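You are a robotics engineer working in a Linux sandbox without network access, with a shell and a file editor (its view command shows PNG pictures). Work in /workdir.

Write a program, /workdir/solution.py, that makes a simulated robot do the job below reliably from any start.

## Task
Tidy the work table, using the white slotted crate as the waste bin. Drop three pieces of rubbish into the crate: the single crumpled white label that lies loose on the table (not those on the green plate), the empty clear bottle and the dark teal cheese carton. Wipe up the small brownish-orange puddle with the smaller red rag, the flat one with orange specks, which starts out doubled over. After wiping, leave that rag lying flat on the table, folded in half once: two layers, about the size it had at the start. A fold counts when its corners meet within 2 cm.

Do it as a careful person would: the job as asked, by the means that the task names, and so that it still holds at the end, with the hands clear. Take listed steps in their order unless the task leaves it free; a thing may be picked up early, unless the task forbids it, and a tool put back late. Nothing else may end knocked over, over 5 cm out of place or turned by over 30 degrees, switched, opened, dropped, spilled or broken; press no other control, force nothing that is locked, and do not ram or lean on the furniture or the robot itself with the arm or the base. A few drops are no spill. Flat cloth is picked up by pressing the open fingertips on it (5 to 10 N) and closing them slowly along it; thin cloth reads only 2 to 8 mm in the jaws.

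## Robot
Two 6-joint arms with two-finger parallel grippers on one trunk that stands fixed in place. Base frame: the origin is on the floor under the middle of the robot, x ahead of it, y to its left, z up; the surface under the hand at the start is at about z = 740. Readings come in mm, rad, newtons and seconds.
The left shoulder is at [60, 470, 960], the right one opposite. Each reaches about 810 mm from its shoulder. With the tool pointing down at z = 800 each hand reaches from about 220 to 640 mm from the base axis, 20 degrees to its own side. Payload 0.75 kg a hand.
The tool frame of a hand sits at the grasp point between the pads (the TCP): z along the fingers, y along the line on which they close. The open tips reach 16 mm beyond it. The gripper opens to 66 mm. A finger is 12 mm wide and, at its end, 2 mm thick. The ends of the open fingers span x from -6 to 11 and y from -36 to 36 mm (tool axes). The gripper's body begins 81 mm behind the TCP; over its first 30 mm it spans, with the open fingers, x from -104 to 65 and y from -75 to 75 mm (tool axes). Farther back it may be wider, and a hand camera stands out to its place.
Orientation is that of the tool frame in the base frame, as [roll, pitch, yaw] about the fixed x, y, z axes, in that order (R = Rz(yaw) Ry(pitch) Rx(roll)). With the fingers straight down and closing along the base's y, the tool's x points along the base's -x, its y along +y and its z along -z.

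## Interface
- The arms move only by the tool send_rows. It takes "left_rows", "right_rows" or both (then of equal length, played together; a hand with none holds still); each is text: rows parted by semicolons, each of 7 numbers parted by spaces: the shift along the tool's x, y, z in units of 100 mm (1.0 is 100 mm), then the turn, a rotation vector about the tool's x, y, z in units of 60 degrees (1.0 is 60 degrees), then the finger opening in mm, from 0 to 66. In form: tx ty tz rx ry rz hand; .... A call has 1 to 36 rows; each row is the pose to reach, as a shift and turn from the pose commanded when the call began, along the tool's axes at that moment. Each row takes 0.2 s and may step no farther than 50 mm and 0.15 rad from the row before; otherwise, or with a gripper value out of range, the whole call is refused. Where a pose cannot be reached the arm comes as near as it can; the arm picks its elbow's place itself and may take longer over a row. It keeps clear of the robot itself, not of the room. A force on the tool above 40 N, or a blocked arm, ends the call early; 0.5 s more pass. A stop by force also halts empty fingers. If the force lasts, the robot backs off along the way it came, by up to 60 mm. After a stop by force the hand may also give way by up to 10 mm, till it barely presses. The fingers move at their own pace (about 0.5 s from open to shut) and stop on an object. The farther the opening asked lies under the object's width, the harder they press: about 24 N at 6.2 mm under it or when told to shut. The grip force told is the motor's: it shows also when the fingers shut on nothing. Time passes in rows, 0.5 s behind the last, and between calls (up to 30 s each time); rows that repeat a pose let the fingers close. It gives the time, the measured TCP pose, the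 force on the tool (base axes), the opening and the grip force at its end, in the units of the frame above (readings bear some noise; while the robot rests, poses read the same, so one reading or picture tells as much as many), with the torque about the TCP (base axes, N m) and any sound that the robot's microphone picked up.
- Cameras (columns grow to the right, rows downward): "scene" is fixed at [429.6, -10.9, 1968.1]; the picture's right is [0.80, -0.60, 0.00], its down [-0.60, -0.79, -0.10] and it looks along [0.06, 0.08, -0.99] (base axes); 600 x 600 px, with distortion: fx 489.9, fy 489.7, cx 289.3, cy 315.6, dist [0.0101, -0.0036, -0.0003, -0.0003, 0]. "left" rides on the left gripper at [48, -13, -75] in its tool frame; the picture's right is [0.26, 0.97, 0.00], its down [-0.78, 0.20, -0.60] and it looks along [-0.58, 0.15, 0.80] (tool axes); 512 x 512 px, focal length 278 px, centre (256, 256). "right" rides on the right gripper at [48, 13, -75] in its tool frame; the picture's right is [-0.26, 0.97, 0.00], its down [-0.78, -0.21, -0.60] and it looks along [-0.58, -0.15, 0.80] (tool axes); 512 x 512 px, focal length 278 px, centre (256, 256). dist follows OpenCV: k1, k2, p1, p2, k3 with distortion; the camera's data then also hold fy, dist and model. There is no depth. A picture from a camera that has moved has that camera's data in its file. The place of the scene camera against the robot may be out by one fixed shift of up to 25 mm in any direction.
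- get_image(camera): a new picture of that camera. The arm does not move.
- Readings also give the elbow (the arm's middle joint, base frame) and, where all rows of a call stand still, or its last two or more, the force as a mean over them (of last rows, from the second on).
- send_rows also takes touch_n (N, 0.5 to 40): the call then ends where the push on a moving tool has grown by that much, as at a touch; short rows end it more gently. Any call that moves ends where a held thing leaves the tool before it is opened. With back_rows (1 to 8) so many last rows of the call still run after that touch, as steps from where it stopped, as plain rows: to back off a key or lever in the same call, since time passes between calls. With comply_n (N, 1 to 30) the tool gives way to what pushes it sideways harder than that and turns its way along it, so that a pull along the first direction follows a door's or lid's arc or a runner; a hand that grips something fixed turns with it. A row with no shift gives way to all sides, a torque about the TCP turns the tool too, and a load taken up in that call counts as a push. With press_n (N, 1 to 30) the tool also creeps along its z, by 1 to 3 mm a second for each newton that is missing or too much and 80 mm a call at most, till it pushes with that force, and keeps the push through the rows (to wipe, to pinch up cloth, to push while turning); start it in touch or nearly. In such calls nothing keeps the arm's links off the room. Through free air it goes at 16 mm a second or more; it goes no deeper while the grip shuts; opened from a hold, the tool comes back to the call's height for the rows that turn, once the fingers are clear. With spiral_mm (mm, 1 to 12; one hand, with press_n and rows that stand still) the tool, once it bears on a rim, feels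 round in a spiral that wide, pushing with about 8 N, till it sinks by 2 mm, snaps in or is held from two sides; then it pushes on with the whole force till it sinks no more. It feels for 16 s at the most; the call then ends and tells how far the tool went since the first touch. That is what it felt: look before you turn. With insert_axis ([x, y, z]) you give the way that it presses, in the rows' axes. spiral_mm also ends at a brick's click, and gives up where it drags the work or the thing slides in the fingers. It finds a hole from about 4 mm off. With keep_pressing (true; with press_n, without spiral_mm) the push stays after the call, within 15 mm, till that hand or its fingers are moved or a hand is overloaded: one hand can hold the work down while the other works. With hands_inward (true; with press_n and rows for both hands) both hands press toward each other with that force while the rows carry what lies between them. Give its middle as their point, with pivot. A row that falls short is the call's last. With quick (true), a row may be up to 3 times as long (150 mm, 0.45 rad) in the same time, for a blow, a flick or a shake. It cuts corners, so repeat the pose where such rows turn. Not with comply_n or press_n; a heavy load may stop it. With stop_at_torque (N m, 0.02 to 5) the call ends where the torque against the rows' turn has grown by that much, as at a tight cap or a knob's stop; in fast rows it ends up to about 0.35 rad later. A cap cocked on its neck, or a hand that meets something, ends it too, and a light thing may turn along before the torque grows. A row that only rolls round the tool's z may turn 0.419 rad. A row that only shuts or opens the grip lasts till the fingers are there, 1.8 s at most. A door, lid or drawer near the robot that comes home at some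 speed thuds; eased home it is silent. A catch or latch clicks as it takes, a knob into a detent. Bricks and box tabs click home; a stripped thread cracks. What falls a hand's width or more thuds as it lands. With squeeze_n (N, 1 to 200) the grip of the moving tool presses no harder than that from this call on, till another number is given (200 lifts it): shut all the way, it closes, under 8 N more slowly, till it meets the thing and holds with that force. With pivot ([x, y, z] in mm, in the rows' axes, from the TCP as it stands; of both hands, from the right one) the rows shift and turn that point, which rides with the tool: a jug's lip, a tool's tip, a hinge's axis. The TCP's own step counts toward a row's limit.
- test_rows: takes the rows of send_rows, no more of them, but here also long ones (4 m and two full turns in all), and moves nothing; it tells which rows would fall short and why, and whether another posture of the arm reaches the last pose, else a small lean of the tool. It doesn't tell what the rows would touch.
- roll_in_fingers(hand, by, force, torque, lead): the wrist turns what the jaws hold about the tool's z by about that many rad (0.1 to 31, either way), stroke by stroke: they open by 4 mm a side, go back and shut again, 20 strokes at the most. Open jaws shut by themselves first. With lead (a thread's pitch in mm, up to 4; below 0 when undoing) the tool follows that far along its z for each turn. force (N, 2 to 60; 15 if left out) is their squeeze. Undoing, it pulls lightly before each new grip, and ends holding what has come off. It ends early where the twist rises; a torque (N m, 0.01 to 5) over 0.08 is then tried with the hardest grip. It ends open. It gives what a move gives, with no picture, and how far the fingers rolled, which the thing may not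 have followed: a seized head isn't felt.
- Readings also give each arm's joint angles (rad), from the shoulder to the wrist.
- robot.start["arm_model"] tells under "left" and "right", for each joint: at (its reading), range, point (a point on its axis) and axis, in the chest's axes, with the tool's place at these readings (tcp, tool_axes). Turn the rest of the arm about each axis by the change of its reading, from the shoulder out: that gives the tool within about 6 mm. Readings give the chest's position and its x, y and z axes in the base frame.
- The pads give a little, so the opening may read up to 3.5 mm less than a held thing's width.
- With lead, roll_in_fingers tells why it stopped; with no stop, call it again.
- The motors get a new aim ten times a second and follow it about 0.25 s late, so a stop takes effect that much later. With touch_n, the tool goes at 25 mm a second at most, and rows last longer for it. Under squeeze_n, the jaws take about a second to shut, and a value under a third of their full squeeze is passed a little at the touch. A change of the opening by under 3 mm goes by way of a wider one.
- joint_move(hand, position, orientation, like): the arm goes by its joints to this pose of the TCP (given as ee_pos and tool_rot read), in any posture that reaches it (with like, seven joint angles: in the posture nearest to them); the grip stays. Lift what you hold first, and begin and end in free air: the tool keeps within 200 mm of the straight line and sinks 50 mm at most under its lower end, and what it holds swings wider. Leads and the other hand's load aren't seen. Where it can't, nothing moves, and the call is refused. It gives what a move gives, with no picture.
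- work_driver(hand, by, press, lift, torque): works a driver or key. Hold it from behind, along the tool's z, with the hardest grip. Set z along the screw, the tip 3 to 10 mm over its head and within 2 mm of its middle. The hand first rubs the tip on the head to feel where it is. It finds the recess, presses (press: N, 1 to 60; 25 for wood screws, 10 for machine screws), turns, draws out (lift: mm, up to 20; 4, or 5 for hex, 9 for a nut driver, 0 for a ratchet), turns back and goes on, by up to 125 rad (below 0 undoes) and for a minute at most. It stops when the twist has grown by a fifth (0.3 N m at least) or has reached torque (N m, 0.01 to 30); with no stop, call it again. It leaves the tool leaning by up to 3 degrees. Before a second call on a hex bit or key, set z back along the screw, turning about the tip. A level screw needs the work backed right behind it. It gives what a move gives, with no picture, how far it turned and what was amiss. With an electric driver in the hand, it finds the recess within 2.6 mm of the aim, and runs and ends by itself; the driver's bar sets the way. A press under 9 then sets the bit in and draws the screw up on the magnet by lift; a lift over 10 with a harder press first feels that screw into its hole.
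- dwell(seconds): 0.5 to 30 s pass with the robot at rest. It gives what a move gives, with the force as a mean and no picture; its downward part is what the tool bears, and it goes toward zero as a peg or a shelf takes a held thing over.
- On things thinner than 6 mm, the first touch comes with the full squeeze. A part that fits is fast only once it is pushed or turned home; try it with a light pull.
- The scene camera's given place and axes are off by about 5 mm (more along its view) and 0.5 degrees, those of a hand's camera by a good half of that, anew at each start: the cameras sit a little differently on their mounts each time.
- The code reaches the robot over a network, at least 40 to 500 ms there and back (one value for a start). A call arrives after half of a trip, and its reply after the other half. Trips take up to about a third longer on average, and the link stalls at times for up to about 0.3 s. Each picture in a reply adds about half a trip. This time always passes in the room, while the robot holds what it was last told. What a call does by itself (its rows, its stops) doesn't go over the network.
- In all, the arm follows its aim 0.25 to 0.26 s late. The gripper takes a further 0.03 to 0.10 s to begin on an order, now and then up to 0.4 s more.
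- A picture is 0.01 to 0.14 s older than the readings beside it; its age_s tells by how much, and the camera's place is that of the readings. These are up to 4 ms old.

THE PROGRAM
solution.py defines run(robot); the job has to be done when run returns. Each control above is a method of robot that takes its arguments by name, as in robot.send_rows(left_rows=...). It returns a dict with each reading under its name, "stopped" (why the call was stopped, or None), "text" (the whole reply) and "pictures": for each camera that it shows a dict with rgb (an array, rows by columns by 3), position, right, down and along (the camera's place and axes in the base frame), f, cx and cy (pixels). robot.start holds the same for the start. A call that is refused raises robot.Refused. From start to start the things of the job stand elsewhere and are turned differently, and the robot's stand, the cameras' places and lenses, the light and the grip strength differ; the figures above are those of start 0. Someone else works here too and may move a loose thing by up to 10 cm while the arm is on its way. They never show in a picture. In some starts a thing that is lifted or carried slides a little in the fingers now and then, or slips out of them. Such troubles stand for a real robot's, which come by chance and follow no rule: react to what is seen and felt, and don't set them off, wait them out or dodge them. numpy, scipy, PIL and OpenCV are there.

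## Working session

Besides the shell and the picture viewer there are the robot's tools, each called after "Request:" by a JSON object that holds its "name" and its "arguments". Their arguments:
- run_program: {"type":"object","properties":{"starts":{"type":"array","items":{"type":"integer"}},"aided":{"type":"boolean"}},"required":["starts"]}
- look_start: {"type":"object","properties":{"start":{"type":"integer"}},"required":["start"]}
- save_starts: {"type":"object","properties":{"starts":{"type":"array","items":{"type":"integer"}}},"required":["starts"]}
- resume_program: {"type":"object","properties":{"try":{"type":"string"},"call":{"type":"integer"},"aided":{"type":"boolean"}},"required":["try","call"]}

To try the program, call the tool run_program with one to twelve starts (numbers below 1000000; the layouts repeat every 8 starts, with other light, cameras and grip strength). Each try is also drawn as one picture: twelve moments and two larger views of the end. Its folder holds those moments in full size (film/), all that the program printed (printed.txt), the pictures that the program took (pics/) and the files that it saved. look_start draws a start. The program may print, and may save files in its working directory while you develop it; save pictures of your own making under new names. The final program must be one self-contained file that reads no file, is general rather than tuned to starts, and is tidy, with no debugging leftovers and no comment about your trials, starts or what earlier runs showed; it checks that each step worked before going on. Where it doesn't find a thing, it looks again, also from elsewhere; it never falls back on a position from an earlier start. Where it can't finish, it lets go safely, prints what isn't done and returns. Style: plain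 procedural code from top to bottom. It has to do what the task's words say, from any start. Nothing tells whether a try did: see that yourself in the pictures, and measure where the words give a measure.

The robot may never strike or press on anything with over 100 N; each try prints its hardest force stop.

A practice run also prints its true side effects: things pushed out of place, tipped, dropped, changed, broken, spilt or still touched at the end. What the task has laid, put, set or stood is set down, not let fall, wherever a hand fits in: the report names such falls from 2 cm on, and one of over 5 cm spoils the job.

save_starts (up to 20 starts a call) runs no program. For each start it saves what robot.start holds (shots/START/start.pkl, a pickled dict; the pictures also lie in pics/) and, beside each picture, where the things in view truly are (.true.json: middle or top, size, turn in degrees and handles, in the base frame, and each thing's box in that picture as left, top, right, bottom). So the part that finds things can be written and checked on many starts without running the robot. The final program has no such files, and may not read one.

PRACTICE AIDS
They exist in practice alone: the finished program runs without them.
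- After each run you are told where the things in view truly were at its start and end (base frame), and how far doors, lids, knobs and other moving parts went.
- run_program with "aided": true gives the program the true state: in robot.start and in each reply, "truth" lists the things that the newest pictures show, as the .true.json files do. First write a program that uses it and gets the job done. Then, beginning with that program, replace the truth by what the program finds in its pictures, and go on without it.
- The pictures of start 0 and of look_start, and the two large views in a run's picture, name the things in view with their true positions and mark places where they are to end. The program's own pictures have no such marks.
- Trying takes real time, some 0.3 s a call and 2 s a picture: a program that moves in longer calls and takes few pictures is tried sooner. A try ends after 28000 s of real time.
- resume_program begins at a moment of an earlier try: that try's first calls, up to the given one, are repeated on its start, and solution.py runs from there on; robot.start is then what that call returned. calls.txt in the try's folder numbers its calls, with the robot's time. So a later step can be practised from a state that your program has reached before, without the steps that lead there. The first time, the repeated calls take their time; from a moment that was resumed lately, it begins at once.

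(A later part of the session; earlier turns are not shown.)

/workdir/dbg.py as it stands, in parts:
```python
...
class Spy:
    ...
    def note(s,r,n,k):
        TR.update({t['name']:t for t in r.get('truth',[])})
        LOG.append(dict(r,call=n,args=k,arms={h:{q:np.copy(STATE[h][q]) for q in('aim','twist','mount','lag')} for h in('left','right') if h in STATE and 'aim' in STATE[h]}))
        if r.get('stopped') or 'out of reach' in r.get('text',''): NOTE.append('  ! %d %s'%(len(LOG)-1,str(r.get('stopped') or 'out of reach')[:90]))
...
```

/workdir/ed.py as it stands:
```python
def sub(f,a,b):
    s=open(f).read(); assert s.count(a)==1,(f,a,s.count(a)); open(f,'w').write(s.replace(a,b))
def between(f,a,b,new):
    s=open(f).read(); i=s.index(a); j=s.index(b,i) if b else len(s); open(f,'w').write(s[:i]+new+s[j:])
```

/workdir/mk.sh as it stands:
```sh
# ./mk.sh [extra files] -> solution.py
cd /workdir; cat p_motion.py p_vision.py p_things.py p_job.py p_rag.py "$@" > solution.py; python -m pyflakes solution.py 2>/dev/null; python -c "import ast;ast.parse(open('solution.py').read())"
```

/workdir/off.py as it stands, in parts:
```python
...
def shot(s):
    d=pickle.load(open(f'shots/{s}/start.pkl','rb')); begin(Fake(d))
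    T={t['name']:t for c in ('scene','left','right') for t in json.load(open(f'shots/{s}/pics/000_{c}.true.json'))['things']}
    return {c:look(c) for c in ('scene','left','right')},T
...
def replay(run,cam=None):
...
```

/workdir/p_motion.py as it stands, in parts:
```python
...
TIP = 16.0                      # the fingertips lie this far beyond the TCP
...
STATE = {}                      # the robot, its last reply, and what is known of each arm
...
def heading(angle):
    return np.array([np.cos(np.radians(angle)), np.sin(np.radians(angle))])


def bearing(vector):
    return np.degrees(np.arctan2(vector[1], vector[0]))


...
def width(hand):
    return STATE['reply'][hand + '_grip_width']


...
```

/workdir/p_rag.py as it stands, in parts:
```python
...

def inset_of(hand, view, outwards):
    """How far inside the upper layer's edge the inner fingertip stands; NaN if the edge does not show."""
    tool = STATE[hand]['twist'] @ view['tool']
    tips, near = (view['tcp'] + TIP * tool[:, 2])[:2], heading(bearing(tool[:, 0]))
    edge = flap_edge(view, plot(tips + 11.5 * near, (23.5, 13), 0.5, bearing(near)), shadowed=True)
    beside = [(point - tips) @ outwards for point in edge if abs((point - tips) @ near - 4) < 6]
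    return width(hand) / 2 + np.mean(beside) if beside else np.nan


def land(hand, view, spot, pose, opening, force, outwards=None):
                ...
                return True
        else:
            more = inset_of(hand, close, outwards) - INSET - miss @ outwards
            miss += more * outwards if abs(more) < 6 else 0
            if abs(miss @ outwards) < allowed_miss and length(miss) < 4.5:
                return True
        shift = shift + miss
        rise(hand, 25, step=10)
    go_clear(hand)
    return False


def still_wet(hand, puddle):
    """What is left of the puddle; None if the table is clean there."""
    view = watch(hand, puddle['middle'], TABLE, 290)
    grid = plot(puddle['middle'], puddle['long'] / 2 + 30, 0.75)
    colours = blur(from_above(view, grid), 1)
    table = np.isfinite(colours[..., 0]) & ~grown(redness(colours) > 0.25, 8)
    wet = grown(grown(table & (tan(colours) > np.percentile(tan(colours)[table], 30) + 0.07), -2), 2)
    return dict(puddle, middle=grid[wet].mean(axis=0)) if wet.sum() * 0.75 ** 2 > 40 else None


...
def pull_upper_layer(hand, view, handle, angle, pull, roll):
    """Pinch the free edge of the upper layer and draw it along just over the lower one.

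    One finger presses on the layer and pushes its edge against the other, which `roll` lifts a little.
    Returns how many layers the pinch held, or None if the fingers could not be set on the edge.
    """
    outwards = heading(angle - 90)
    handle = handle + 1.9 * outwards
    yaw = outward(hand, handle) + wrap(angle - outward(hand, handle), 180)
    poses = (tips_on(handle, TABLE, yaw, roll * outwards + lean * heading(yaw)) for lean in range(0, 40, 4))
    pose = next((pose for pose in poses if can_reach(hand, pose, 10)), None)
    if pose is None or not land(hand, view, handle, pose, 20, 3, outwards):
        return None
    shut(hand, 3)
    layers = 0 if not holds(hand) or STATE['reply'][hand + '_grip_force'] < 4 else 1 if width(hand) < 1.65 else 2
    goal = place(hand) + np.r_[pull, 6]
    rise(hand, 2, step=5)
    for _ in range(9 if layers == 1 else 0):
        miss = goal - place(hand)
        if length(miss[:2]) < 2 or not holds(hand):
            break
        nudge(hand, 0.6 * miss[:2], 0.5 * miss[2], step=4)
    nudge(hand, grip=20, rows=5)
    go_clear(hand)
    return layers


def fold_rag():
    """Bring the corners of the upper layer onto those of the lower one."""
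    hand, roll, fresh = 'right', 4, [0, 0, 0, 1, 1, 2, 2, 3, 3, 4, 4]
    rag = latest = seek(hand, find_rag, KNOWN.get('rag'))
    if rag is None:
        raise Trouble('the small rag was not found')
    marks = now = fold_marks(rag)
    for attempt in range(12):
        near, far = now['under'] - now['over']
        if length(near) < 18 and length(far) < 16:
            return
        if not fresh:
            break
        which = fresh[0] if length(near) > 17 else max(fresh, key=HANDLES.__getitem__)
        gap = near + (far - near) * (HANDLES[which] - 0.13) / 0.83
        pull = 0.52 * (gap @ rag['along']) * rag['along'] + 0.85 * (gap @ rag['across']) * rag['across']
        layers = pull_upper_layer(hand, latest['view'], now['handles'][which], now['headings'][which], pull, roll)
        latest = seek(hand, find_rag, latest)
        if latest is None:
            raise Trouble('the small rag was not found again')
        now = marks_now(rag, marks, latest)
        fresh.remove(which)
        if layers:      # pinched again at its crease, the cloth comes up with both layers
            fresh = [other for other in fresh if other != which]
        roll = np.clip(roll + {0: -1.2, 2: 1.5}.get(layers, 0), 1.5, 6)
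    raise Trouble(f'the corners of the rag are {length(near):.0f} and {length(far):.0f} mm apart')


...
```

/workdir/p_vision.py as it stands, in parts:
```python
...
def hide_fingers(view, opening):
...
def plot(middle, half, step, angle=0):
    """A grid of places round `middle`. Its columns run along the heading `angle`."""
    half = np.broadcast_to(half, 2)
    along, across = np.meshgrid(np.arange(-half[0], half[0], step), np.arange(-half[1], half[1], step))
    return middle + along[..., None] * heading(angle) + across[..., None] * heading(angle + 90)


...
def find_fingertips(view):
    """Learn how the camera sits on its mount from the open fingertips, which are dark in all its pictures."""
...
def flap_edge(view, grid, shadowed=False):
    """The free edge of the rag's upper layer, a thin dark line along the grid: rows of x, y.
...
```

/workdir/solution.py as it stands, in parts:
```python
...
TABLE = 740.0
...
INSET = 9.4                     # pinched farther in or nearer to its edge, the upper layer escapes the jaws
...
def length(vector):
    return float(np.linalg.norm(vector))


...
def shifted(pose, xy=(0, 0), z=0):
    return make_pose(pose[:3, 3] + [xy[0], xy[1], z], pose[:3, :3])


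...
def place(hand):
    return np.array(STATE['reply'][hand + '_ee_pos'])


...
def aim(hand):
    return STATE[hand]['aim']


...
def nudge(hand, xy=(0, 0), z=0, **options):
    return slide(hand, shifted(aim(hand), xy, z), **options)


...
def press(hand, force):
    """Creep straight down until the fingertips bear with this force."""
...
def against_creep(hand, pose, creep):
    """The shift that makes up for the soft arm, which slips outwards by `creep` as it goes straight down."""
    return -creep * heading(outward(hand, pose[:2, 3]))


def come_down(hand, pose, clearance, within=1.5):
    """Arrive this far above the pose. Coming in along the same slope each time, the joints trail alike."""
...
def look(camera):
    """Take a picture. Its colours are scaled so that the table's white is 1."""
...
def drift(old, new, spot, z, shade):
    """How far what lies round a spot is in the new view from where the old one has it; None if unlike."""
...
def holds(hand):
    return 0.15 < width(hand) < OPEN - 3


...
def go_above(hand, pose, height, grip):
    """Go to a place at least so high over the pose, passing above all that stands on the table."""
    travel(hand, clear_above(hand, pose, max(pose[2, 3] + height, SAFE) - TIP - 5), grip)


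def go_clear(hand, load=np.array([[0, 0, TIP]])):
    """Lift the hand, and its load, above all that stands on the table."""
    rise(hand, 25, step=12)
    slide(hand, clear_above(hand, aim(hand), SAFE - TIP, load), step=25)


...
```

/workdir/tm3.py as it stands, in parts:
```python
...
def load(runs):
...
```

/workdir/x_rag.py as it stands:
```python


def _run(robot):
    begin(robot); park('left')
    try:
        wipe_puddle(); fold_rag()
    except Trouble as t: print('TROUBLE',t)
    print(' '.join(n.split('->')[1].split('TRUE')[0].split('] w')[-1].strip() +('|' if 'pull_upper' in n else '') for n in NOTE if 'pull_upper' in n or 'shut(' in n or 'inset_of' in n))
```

```bash
cd /workdir; cat > t19.py <<'EOF'
# hover and pressed positions of the right hand's landings, with the rag's true motion
import pickle,sys,numpy as np
from scipy.spatial.transform import Rotation
np.set_printoptions(suppress=True,precision=1,linewidth=200)
for run in sys.argv[2:]:
    L=pickle.load(open(run+'/log.pkl','rb')); S=[]; C=None
    N={int(l.split()[0]):l.split('->')[1].strip() for l in open(run+'/note.txt') if 'inset_of' in l}
    for r in L:
        for t in r.get('truth',[]):
            if t['name']=='small rag': C=np.array(t['own_corners'])
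        S.append(C)
    isp=lambda r:'press_n' in r['args'] and 'right_rows' in r['args'] and r['args']['press_n']==3 and float(r['args']['right_rows'].split()[-1])==20
    last=None; n=0
    for i,r in enumerate(L):
        if isp(r) and not isp(L[i-1]) and n<int(sys.argv[1]):
            j=i; n+=1
            while isp(L[j+1]): j+=1
            P=lambda k:np.array(L[k]['right_ee_pos']); last=S[i-8] if last is None else last
            print(run[9:],i,'hover',P(i-1),'press',P(j)-P(i-1),'inset',N.get(j+1),'| moved before',np.int32(S[i-1]-last)[:,:2].ravel(),'by press',np.int32(S[j]-S[i-1])[:,:2].ravel()); last=S[j]
EOF
python3 t19.py 8 runs/038_start116 runs/038_start124 runs/038_start126 runs/038_start117 runs/038_start120; grep -h "calibrate\|fold_marks" runs/038_start1{16,24,26}/note.txt
```

```text
start116 57 hover [305.3 -71.2 774.6] press [  1.6   2.1 -14. ] inset 7.8 | moved before [0 0 0 0 0 0 0 0] by press [0 0 1 1 0 0 0 0]
start116 68 hover [302.  -70.5 772.1] press [  2.    2.6 -11.4] inset 11.4 | moved before [ 0 -4 -1 -4  0  0  0  0] by press [1 2 1 2 0 0 0 0]
start116 75 hover [303.9 -71.7 774. ] press [  1.6   2.2 -13.3] inset 9.8 | moved before [ 0 -5  0 -5  0  0  0  0] by press [1 1 1 1 0 0 0 0]
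start116 88 hover [309.1 -71.  773.2] press [  1.4   2.  -12.6] inset 14.0 | moved before [ 1 -5  0 -4  0  1  0  1] by press [0 0 0 0 0 0 0 0]
start116 95 hover [314.4 -75.5 775. ] press [  1.7   1.9 -14.7] inset 10.5 | moved before [ 0 -3  0 -3  1  1  0  0] by press [ 1  1  1  2  0 -1  0  0]
start116 113 hover [307.2 -83.1 773.6] press [  1.5   2.1 -13.4] inset 6.2 | moved before [  0  -4   1 -10   5   3   1  -1] by press [ 1  4  1  4  0 -2  0  0]
start116 126 hover [305.6 -81.7 772.6] press [  1.5   2.  -12.2] inset 10.2 | moved before [ 0 -6  0 -5  0  1  0  0] by press [1 2 0 2 0 0 0 0]
start116 147 hover [ 390.6 -102.7  771.2] press [  2.7   2.3 -11.4] inset 6.4 | moved before [  5 -24  -8 -15  -6 -11   4   3] by press [0 0 1 0 2 2 2 2]
start124 57 hover [291.9 -79.8 775. ] press [  1.8   2.2 -14.4] inset 7.3 | moved before [0 0 0 0 0 0 0 0] by press [1 1 1 1 0 0 0 0]
start124 70 hover [290.5 -79.8 772.3] press [  1.9   2.7 -11.4] inset 9.8 | moved before [ 0 -5  0 -5  0  1  0  1] by press [ 2  1  1  2  0 -1  0 -1]
start124 90 hover [325.1 -77.4 772.9] press [  1.5   1.9 -12.2] inset 12.7 | moved before [  8 -18   6 -17   0   3  -1   1] by press [1 0 0 0 1 1 0 0]
start124 97 hover [319.4 -82.7 773.5] press [  1.6   2.5 -12.9] inset 10.3 | moved before [-1 -2  0 -1  0 -2  0 -2] by press [ 1  0  1 -1  0  0  0  0]
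start124 104 hover [322.2 -82.1 774.1] press [  1.8   1.9 -13.2] inset 11.7 | moved before [ 5 -8  3 -5  0 -1 -1 -1] by press [0 0 0 0 0 0 0 0]
start124 111 hover [331.9 -82.6 774. ] press [  1.9   1.6 -13.2] inset 8.5 | moved before [ 2 -2  1 -2  0  0  0 -1] by press [0 0 1 0 0 0 0 1]
start124 139 hover [ 280.2 -137.1  775.7] press [  1.8   2.8 -14.9] inset nan | moved before [ -1 -23  -4 -23  -1 -23  -7 -25] by press [3 1 2 2 0 0 0 0]
start124 162 hover [ 288.5 -148.8  771.3] press [  2.1   1.3 -10.5] inset nan | moved before [ 13 -21  10 -20   2   3   1   1] by press [2 1 2 1 0 0 0 0]
start126 57 hover [ 315.8 -173.5  773.3] press [  2.    2.  -13.8] inset 7.7 | moved before [0 0 0 0 0 0 0 0] by press [1 1 1 0 0 0 0 0]
start126 71 hover [ 314.7 -170.3  775.7] press [  1.5   2.  -16.2] inset 11.3 | moved before [ 0  2 -1  2  0 -1  0  0] by press [1 2 1 1 0 0 0 0]
start126 79 hover [ 314.1 -173.   772.6] press [  2.5   1.4 -13. ] inset 7.9 | moved before [ 0  1 -1  1  0 -2 -1 -1] by press [ 1  2  1  1  0  0 -1  0]
start126 93 hover [ 312.2 -171.1  774.8] press [  2.3   2.2 -15.4] inset 8.2 | moved before [ 0  1  1  1  0 -2 -1 -2] by press [ 2  3  2  2  0 -1  0  0]
start126 105 hover [ 311.3 -163.3  773.4] press [  1.9   2.2 -14. ] inset 15.4 | moved before [ 1  1  1  0 -1 -3 -2 -2] by press [2 1 1 2 0 0 0 0]
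start126 113 hover [ 309.7 -158.1  775.5] press [  2.2   1.9 -15.8] inset 16.2 | moved before [ 0  2  1  1  0 -2 -1 -1] by press [1 2 1 2 0 0 0 0]
start126 132 hover [ 322.7 -169.8  773. ] press [  2.8   1.9 -13.6] inset 7.5 | moved before [ 2  3  1  2 -1 -2 -2 -2] by press [ 1  2  1  1 -1 -1  0  0]
start126 140 hover [ 321.1 -167.8  776.7] press [  2.    2.1 -17.3] inset 7.8 | moved before [ 2  4  1  2  0 -2 -2 -1] by press [ 1  2  2  2  0 -1  0  0]
start117 45 hover [ 314.1 -225.3  774.1] press [  2.6   1.3 -15.5] inset 7.5 | moved before [0 0 0 0 0 0 0 0] by press [1 1 1 0 0 0 0 0]
start117 53 hover [ 314.7 -223.1  778.9] press [  2.4   1.9 -20.3] inset 11.0 | moved before [-2 -2 -2 -1  0  1  0  0] by press [1 2 1 1 0 0 0 0]
start117 62 hover [ 312.7 -225.2  773.9] press [  2.5   1.6 -15.3] inset 9.3 | moved before [-1 -2 -2 -1  0  1  1  1] by press [0 1 1 1 0 0 0 0]
start120 47 hover [ 311.7 -223.   773.9] press [  1.7   1.7 -14.7] inset 7.5 | moved before [0 0 0 0 0 0 0 0] by press [1 1 1 1 0 0 0 0]
start120 55 hover [ 311.4 -220.1  778.7] press [  2.1   1.6 -19.8] inset 10.9 | moved before [-1  0 -2  0  0  0  0  0] by press [0 0 0 0 0 0 0 0]
start120 63 hover [ 310.6 -221.9  774.4] press [  2.4   1.6 -15.3] inset 9.5 | moved before [ 0  0 -1  0  0  0  0  0] by press [0 2 1 1 0 0 0 0]
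11 t12 calibrate(right) -> None [ 1.   0.3 -0. ] [0.2 3.2 1.4]
44 t58 fold_marks() -> seen [22. 36.] TRUE [ 21.  -7.  14. -31.] = [22. 34.] top 751 open 0.68
11 t15 calibrate(right) -> None [ 2.4  1.5 -0. ] [-5.4 -2.   2.5]
48 t72 fold_marks() -> seen [23. 36.] TRUE [ 21.  -8.  14. -31.] = [23. 34.] top 751 open 0.68
11 t16 calibrate(right) -> None [-0.8 -0.6  0. ] [ 0.1 -0.3 -2.3]
44 t64 fold_marks() -> seen [22. 38.] TRUE [ 20.  -9.  13. -31.] = [23. 34.] top 751 open 0.68
```

```bash
cd /workdir && cat > t23.py <<'EOF'
# hand motion, roll and force during first pinch / first re-landing
import pickle,sys,numpy as np
from scipy.spatial.transform import Rotation
np.set_printoptions(suppress=True,precision=1,linewidth=200)
for run in sys.argv[2:]:
    L=pickle.load(open(run+'/log.pkl','rb'))
    P=lambda k:np.array(L[k]['right_ee_pos'])
    def roll(k):
        A=Rotation.from_euler('xyz',L[k]['right_tool_rot']).as_matrix(); return np.degrees(np.arcsin(A[2,1]*(1 if A[1,1]<0 else -1)))
    isp=lambda r:'press_n' in r['args'] and 'right_rows' in r['args'] and r['args']['press_n']==3 and float(r['args']['right_rows'].split()[-1])==20
    if sys.argv[1]=='shut':
        i=next(i for i,r in enumerate(L) if 'press_n' in r['args'] and 'right_rows' in r['args'] and float(r['args']['right_rows'].split()[-1])==0)
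        print(run[5:],'w',L[i]['right_grip_width'],'aim-pos',(L[i]['arms']['right']['aim'][:3,3]-P(i-2)),'F',np.array(L[i-2]['right_contact_force']),'->',np.array(L[i]['right_contact_force']),'roll %.1f %.1f'%(roll(i-2),roll(i)),'moves',*(P(k)-P(i-2) for k in(i,i+1,i+2)))
    else:
        i=next((i for i,r in enumerate(L[:-3]) if isp(r) and L[i+1]['call']=='get_image' and 'press_n' not in L[i+2]['args']),None)
        if i: print(run[5:],'aim-pos',(L[i+1]['arms']['right']['aim'][:3,3]-P(i)),'moves',*(P(k)-P(i) for k in(i+2,i+3)))
EOF
python3 t23.py shut runs/038* runs/037_start108 runs/033_start36; python3 t23.py lift runs/038*
```

```text
038_start112 w 0.5 aim-pos [  1.1  -2.1 -16. ] F [-3.3 -3.3 11.9] -> [-1.4 -1.9  7.7] roll 2.0 1.8 moves [ 1.2  1.6 -0.2] [ 1.3  2.  -0.1] [-4.1 -1.3 10.7]
038_start113 w 1.5 aim-pos [  1.2  -3.5 -16. ] F [-7.9 -7.5  9.7] -> [-4.2 -5.  10.8] roll 4.2 3.9 moves [ 1.3  1.5 -0.8] [ 2.3  3.1 -0.7] [-2.7 -1.7  8.2]
038_start114 w 1.1 aim-pos [  0.   -3.2 -16. ] F [-6.1 -6.3  9.6] -> [-4.4 -4.2  9.5] roll 2.7 2.1 moves [ 1.7  2.2 -0.8] [ 2.5  4.  -0.9] [-2.5 -0.5  5.7]
038_start115 w 1.3 aim-pos [ -0.1  -3.2 -16. ] F [-5.7 -4.7  9. ] -> [-5.9 -3.8  8.9] roll 1.2 1.0 moves [ 1.2  1.5 -0.6] [ 2.   2.8 -0.6] [-0.8  0.5 11.5]
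038_start116 w 0.0 aim-pos [ -1.7   3.6 -16. ] F [-4.4 -4.9  9.2] -> [-0.5 -1.  10.6] roll 5.8 5.5 moves [ 1.8  1.3 -1.2] [ 1.9  1.1 -1.3] [ 1.6 -6.   2.9]
038_start117 w 1.2 aim-pos [  0.7  -2.7 -16. ] F [-6.7 -4.8  9.3] -> [-6.5 -4.3  7.7] roll 2.9 2.5 moves [ 2.1  1.9 -0.4] [ 2.5  2.6 -0.3] [-1.5 -1.6 10.7]
038_start118 w 0.3 aim-pos [  0.7  -3.  -16. ] F [-4.6 -4.5  8.8] -> [-9.6 -8.1  9.6] roll 3.5 3.3 moves [ 1.2  1.  -0.9] [ 1.7  2.5 -0.8] [-2.  -1.6  7.1]
038_start119 w 0.0 aim-pos [  0.3  -1.9 -16. ] F [-5.4 -5.   9.2] -> [-2.6 -2.9 10.3] roll 5.0 4.9 moves [ 1.4  0.6 -0.5] [ 1.5  0.9 -0.6] [-2.7 -3.3 10.8]
038_start120 w 0.8 aim-pos [ -0.8  -3.3 -16. ] F [-6.7 -6.6  9.6] -> [-0.1  1.9  9.8] roll 2.6 2.4 moves [ 1.2  1.6 -0.7] [ 2.8  3.1 -0.7] [-1.4 -0.7 10.9]
038_start122 w 1.1 aim-pos [  0.5  -2.6 -16. ] F [-7.2 -8.4 10.5] -> [-8.3 -8.8  8.4] roll 1.9 1.6 moves [ 1.4  1.6 -0.5] [ 1.6  2.7 -0.5] [-3.3 -2.4  7.5]
038_start124 w 1.8 aim-pos [ -0.9   4.4 -16. ] F [-4.2 -6.5  9.3] -> [-3.4 -7.9  9.2] roll 7.7 7.5 moves [ 1.7  0.2 -1.6] [ 1.9  0.1 -1.8] [ 1.1 -8.1  6.2]
038_start126 w 1.6 aim-pos [ -5.6  -3.7 -16. ] F [-6.1 -5.2  8.6] -> [-0.1  0.1 10.2] roll 2.3 2.2 moves [ 1.7  0.5 -1. ] [ 6.7  4.7 -0.9] [ 3.  -1.7  5.3]
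037_start108 w 1.3 aim-pos [  0.2  -0.6 -16. ] F [ -7.  -10.    8.6] -> [ -7.4 -12.9   7.8] roll 5.8 5.3 moves [ 1.4  1.9 -1.1] [ 2.1  2.8 -1.1] [-1.1 -4.4  2.5]
033_start36 w 1.2 aim-pos [ -1.6   2.1 -16. ] F [-4.1 -5.3  8.6] -> [-5.6 -8.9  9.4] roll 5.3 5.3 moves [ 0.8  0.8 -1. ] [ 0.9  0.8 -1. ] [-1.4 -7.3  2.3]
038_start112 aim-pos [  1.1  -2.6 -16. ] moves [0.1 0.6 0.1] [-4.6 -2.8 33.8]
038_start116 aim-pos [ -0.7   2.  -16. ] moves [ 0.6  0.  -0.1] [-2.5 -8.1 27.5]
038_start117 aim-pos [  0.6  -2.6 -16. ] moves [0.  0.3 0. ] [-3.7 -2.9 35. ]
038_start118 aim-pos [  0.8  -3.5 -16. ] moves [ 0.8  1.3 -0.2] [-4.  -3.9 31.5]
038_start120 aim-pos [  0.4  -2.8 -16. ] moves [ 0.7  1.3 -0.1] [-3.5 -2.7 34.4]
038_start124 aim-pos [ -0.4   3.3 -16. ] moves [ 0.  -0.1 -0.1] [-2.5 -8.2 30.1]
038_start126 aim-pos [ -0.7  -3.3 -16. ] moves [ 1.4  1.9 -0.2] [-2.6 -4.1 31.6]
```

```bash
cd /workdir && cat > t24.py <<'EOF'
# edge place seen from the hover picture vs from the pressed picture (first landing of the fold)
from off import *
import os,warnings; warnings.simplefilter('ignore')
D=pickle.load(open('t24.pkl','rb')) if os.path.exists('t24.pkl') else {}
shot(0)
for run in sys.argv[1:]:
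    if run in D or not os.path.exists(run+'/log.pkl'): continue
    L=pickle.load(open(run+'/log.pkl','rb')); M=None; D[run]=None
    isp=lambda r:'press_n' in r['args'] and 'right_rows' in r['args'] and r['args']['press_n']==3 and float(r['args']['right_rows'].split()[-1])==20
    I=next((i for i,r in enumerate(L) if isp(r)),None)
    if I is None: continue
    last=None
    for i,v,T in replay(run,'right'):
        if M is None and STATE['right']['mount'].any(): find_fingertips(v); M=STATE['right']['mount'].copy()
        if M is None: continue
        STATE['right']['mount']=M; W=dict(v,colours=v.pop('whole')); hide_fingers(W,width('right'))
        if i>I: D[run]=(last,W,{k:np.copy(STATE['right'][k]) for k in('twist','mount')},width('right'),np.array(L[I-1]['right_ee_pos'])); break
        last=W
pickle.dump(D,open('t24.pkl','wb'))
def edge_at(view,tips,near,o,half=13):
    edge = flap_edge(view, plot(tips + 11.5 * near, (23.5, half), 0.5, bearing(near)), shadowed=True)
    b = [(point - tips) @ o for point in edge if abs((point - tips) @ near - 4) < 6]
    return np.mean(b) if b else np.nan
E=[]
for run,d in D.items():
    if not d: continue
    hov,v,arm,w,hp=d; STATE['right'].update(arm); A=arm['twist']@v['tool']; o=heading(bearing(A[:,1]*(1 if A[1,1]<0 else -1))); near=heading(bearing(A[:,0]))
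    tips=(v['tcp']+TIP*A[:,2])[:2]
    a,b=edge_at(hov,tips,near,o),edge_at(v,tips,near,o); E.append((b-a,(v['tcp']-hp)[:2]@o))
    print(run[5:].replace('_start',':'),'L%d'%(int(run.split('start')[1])%8),'%.1f %.1f c%.1f'%(b,b-a,E[-1][1]),end=' | ')
E=np.array(E); print('\n',np.median(E,0),E.std(0),np.corrcoef(E.T)[0,1],(E[:,0]-E[:,1]).std())
EOF
python3 t24.py runs/024* runs/026* runs/030* runs/033* runs/037* runs/038*
```

```text
024:18 L2 2.9 0.1 c-1.8 | 024:20 L4 0.4 -1.0 c-1.5 | 024:21 L5 0.9 -0.6 c-1.4 | 024:24 L0 2.3 -0.6 c-1.7 | 026:31 L7 -0.8 -0.7 c-1.2 | 026:33 L1 2.7 -0.8 c-2.1 | 026:34 L2 -1.4 -2.7 c-2.2 | 026:35 L3 -1.7 -0.5 c-1.7 | 030:33 L1 -4.7 -1.0 c-0.6 | 030:34 L2 -4.3 -0.6 c-2.3 | 030:36 L4 -3.6 -0.0 c-1.8 | 030:37 L5 -3.0 0.2 c-1.8 | 030:38 L6 -4.3 0.3 c-1.8 | 030:39 L7 -4.6 -1.2 c-1.1 | 030:40 L0 -3.4 -0.2 c-1.6 | 030:43 L3 -3.7 0.1 c-1.3 | 033:33 L1 0.4 -0.7 c-2.2 | 033:34 L2 1.5 -0.5 c-1.9 | 033:36 L4 -0.5 -0.0 c-1.3 | 033:37 L5 0.6 -1.1 c-1.5 | 033:43 L3 0.3 -0.2 c-1.5 | 033:46 L6 1.6 0.1 c-1.6 | 033:47 L7 -0.2 -1.3 c-1.6 | 033:48 L0 0.6 -1.0 c-1.8 | 037:104 L0 -0.0 -0.3 c-1.4 | 037:105 L1 -1.0 -1.5 c-2.0 | 037:106 L2 3.3 0.6 c-2.7 | 037:107 L3 0.2 0.0 c-1.3 | 037:108 L4 0.0 -0.2 c-1.1 | 037:109 L5 -0.5 -1.4 c-1.6 | 037:110 L6 -1.0 -1.1 c-1.2 | 037:111 L7 -1.1 -0.8 c-1.4 | 038:112 L0 -2.2 -0.9 c-2.3 | 038:113 L1 -0.4 -1.3 c-1.9 | 038:114 L2 -0.2 -0.2 c-2.0 | 038:115 L3 -0.1 0.1 c-2.0 | 038:116 L4 -2.3 0.7 c-1.6 | 038:117 L5 -2.4 -0.7 c-1.6 | 038:118 L6 -2.9 -1.0 c-1.3 | 038:119 L7 -0.9 1.4 c-0.9 | 038:120 L0 -2.1 -0.6 c-1.8 | 038:122 L2 -0.6 -1.1 c-2.1 | 038:124 L4 -2.6 1.5 c-0.0 | 038:126 L6 -1.9 -0.1 c-2.2 | 
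 [-0.6 -1.6] [0.8 0.5] 0.27857168077318545 0.769046466671379
```

```bash
cd /workdir && python3 - <<'EOF'
from ed import *
between('p_rag.py','def inset_of(','def still_wet(','''def edge_beyond(view, spot, pose, outwards):
    """How far outwards of the spot a close view has the upper layer's edge; NaN if it does not show."""
    near = heading(bearing(pose[:, 0]))
    edge = flap_edge(view, plot(spot + 11.5 * near, (23.5, 13), 0.5, bearing(near)), shadowed=True)
    beside = [(point - spot) @ outwards for point in edge if abs((point - spot) @ near - 4) < 6]
    return np.mean(beside) if beside else np.nan


def inset(hand, outwards):
    """How far inside the upper layer's edge the inner fingertip stands."""
    view = look(hand)
    tool = STATE[hand]['twist'] @ view['tool']
    return width(hand) / 2 + edge_beyond(view, (view['tcp'] + TIP * tool[:, 2])[:2], tool, outwards)


def lift_off(hand, height):
    """Take the fingertips off the cloth. The soft arm would slip inwards as it rises, and drag the cloth."""
    goal = place(hand)[2] + height
    nudge(hand, -against_creep(hand, aim(hand), 3), 24, step=5)
    for _ in range(4):
        if place(hand)[2] < goal - 1:
            nudge(hand, z=goal - place(hand)[2], step=8)


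def land(hand, view, spot, pose, opening, force, outwards=None):
    """Press the fingertips on the rag, checking from close by that they are at the spot.

    Given the way `outwards` across the upper layer's edge, they are set astride that edge to the millimetre.
    """
    go_above(hand, pose, 65, opening)
    shift, bias = np.zeros(2), 0
    for allowed_miss in (1.4, 1.5, 1.8, 2.2):
        come_down(hand, shifted(pose, shift), 24, 4)
        close = look(hand)
        shift = drift(view, close, spot, TABLE + 3, cloth_shade)
        if shift is not None and outwards is not None:
            shift += (edge_beyond(close, spot + shift, pose, outwards) + bias) * outwards
        if shift is None or not length(shift) < 32:
            break
        come_down(hand, shifted(pose, shift + against_creep(hand, pose, 2.5)), 18, 0.9)
        press(hand, force)
        if outwards is None:
            now = drift(view, look(hand), spot, TABLE + 3, cloth_shade)
            if now is not None and length(pose[:2, 3] + now - place(hand)[:2]) < 7:
                return True
        else:
            miss = inset(hand, outwards) - INSET
            if abs(miss) < allowed_miss:
                return True
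            bias += 0.5 * np.nan_to_num(miss).clip(-3, 3)
        lift_off(hand, 20)
    go_clear(hand)
    return False


''')
sub('p_rag.py',"    handle = handle + 1.9 * outwards\n","")
between('p_rag.py',"    goal = place(hand) + np.r_[pull, 6]","    go_clear(hand)\n    return layers",'''    if layers == 2:     # opening on the cloth smooths the crease out again
        nudge(hand, grip=22, rows=8, hold=1, press_n=3)
    goal = place(hand) + np.r_[pull, 6]
    lift_off(hand, 5)
    for _ in range(9 if layers == 1 else 0):
        miss = goal - place(hand)
        if length(miss[:2]) < 2 or not holds(hand):
            break
        nudge(hand, 0.6 * miss[:2], 0.5 * miss[2], step=4)
    nudge(hand, grip=22, rows=5)
''')
sub('p_rag.py',"        if layers:      # pinched again","        if layers == 1:     # pinched again")
sub('dbg.py',"'inset_of'","'inset'")
sub('x_rag.py',"'inset_of' in n","'inset(' in n")
sub('t19.py',"'inset_of' in l","'inset(' in l")
EOF
./mk.sh dbg.py x_rag.py; python3 -c "
import solution"
```

```text
(no output)
```

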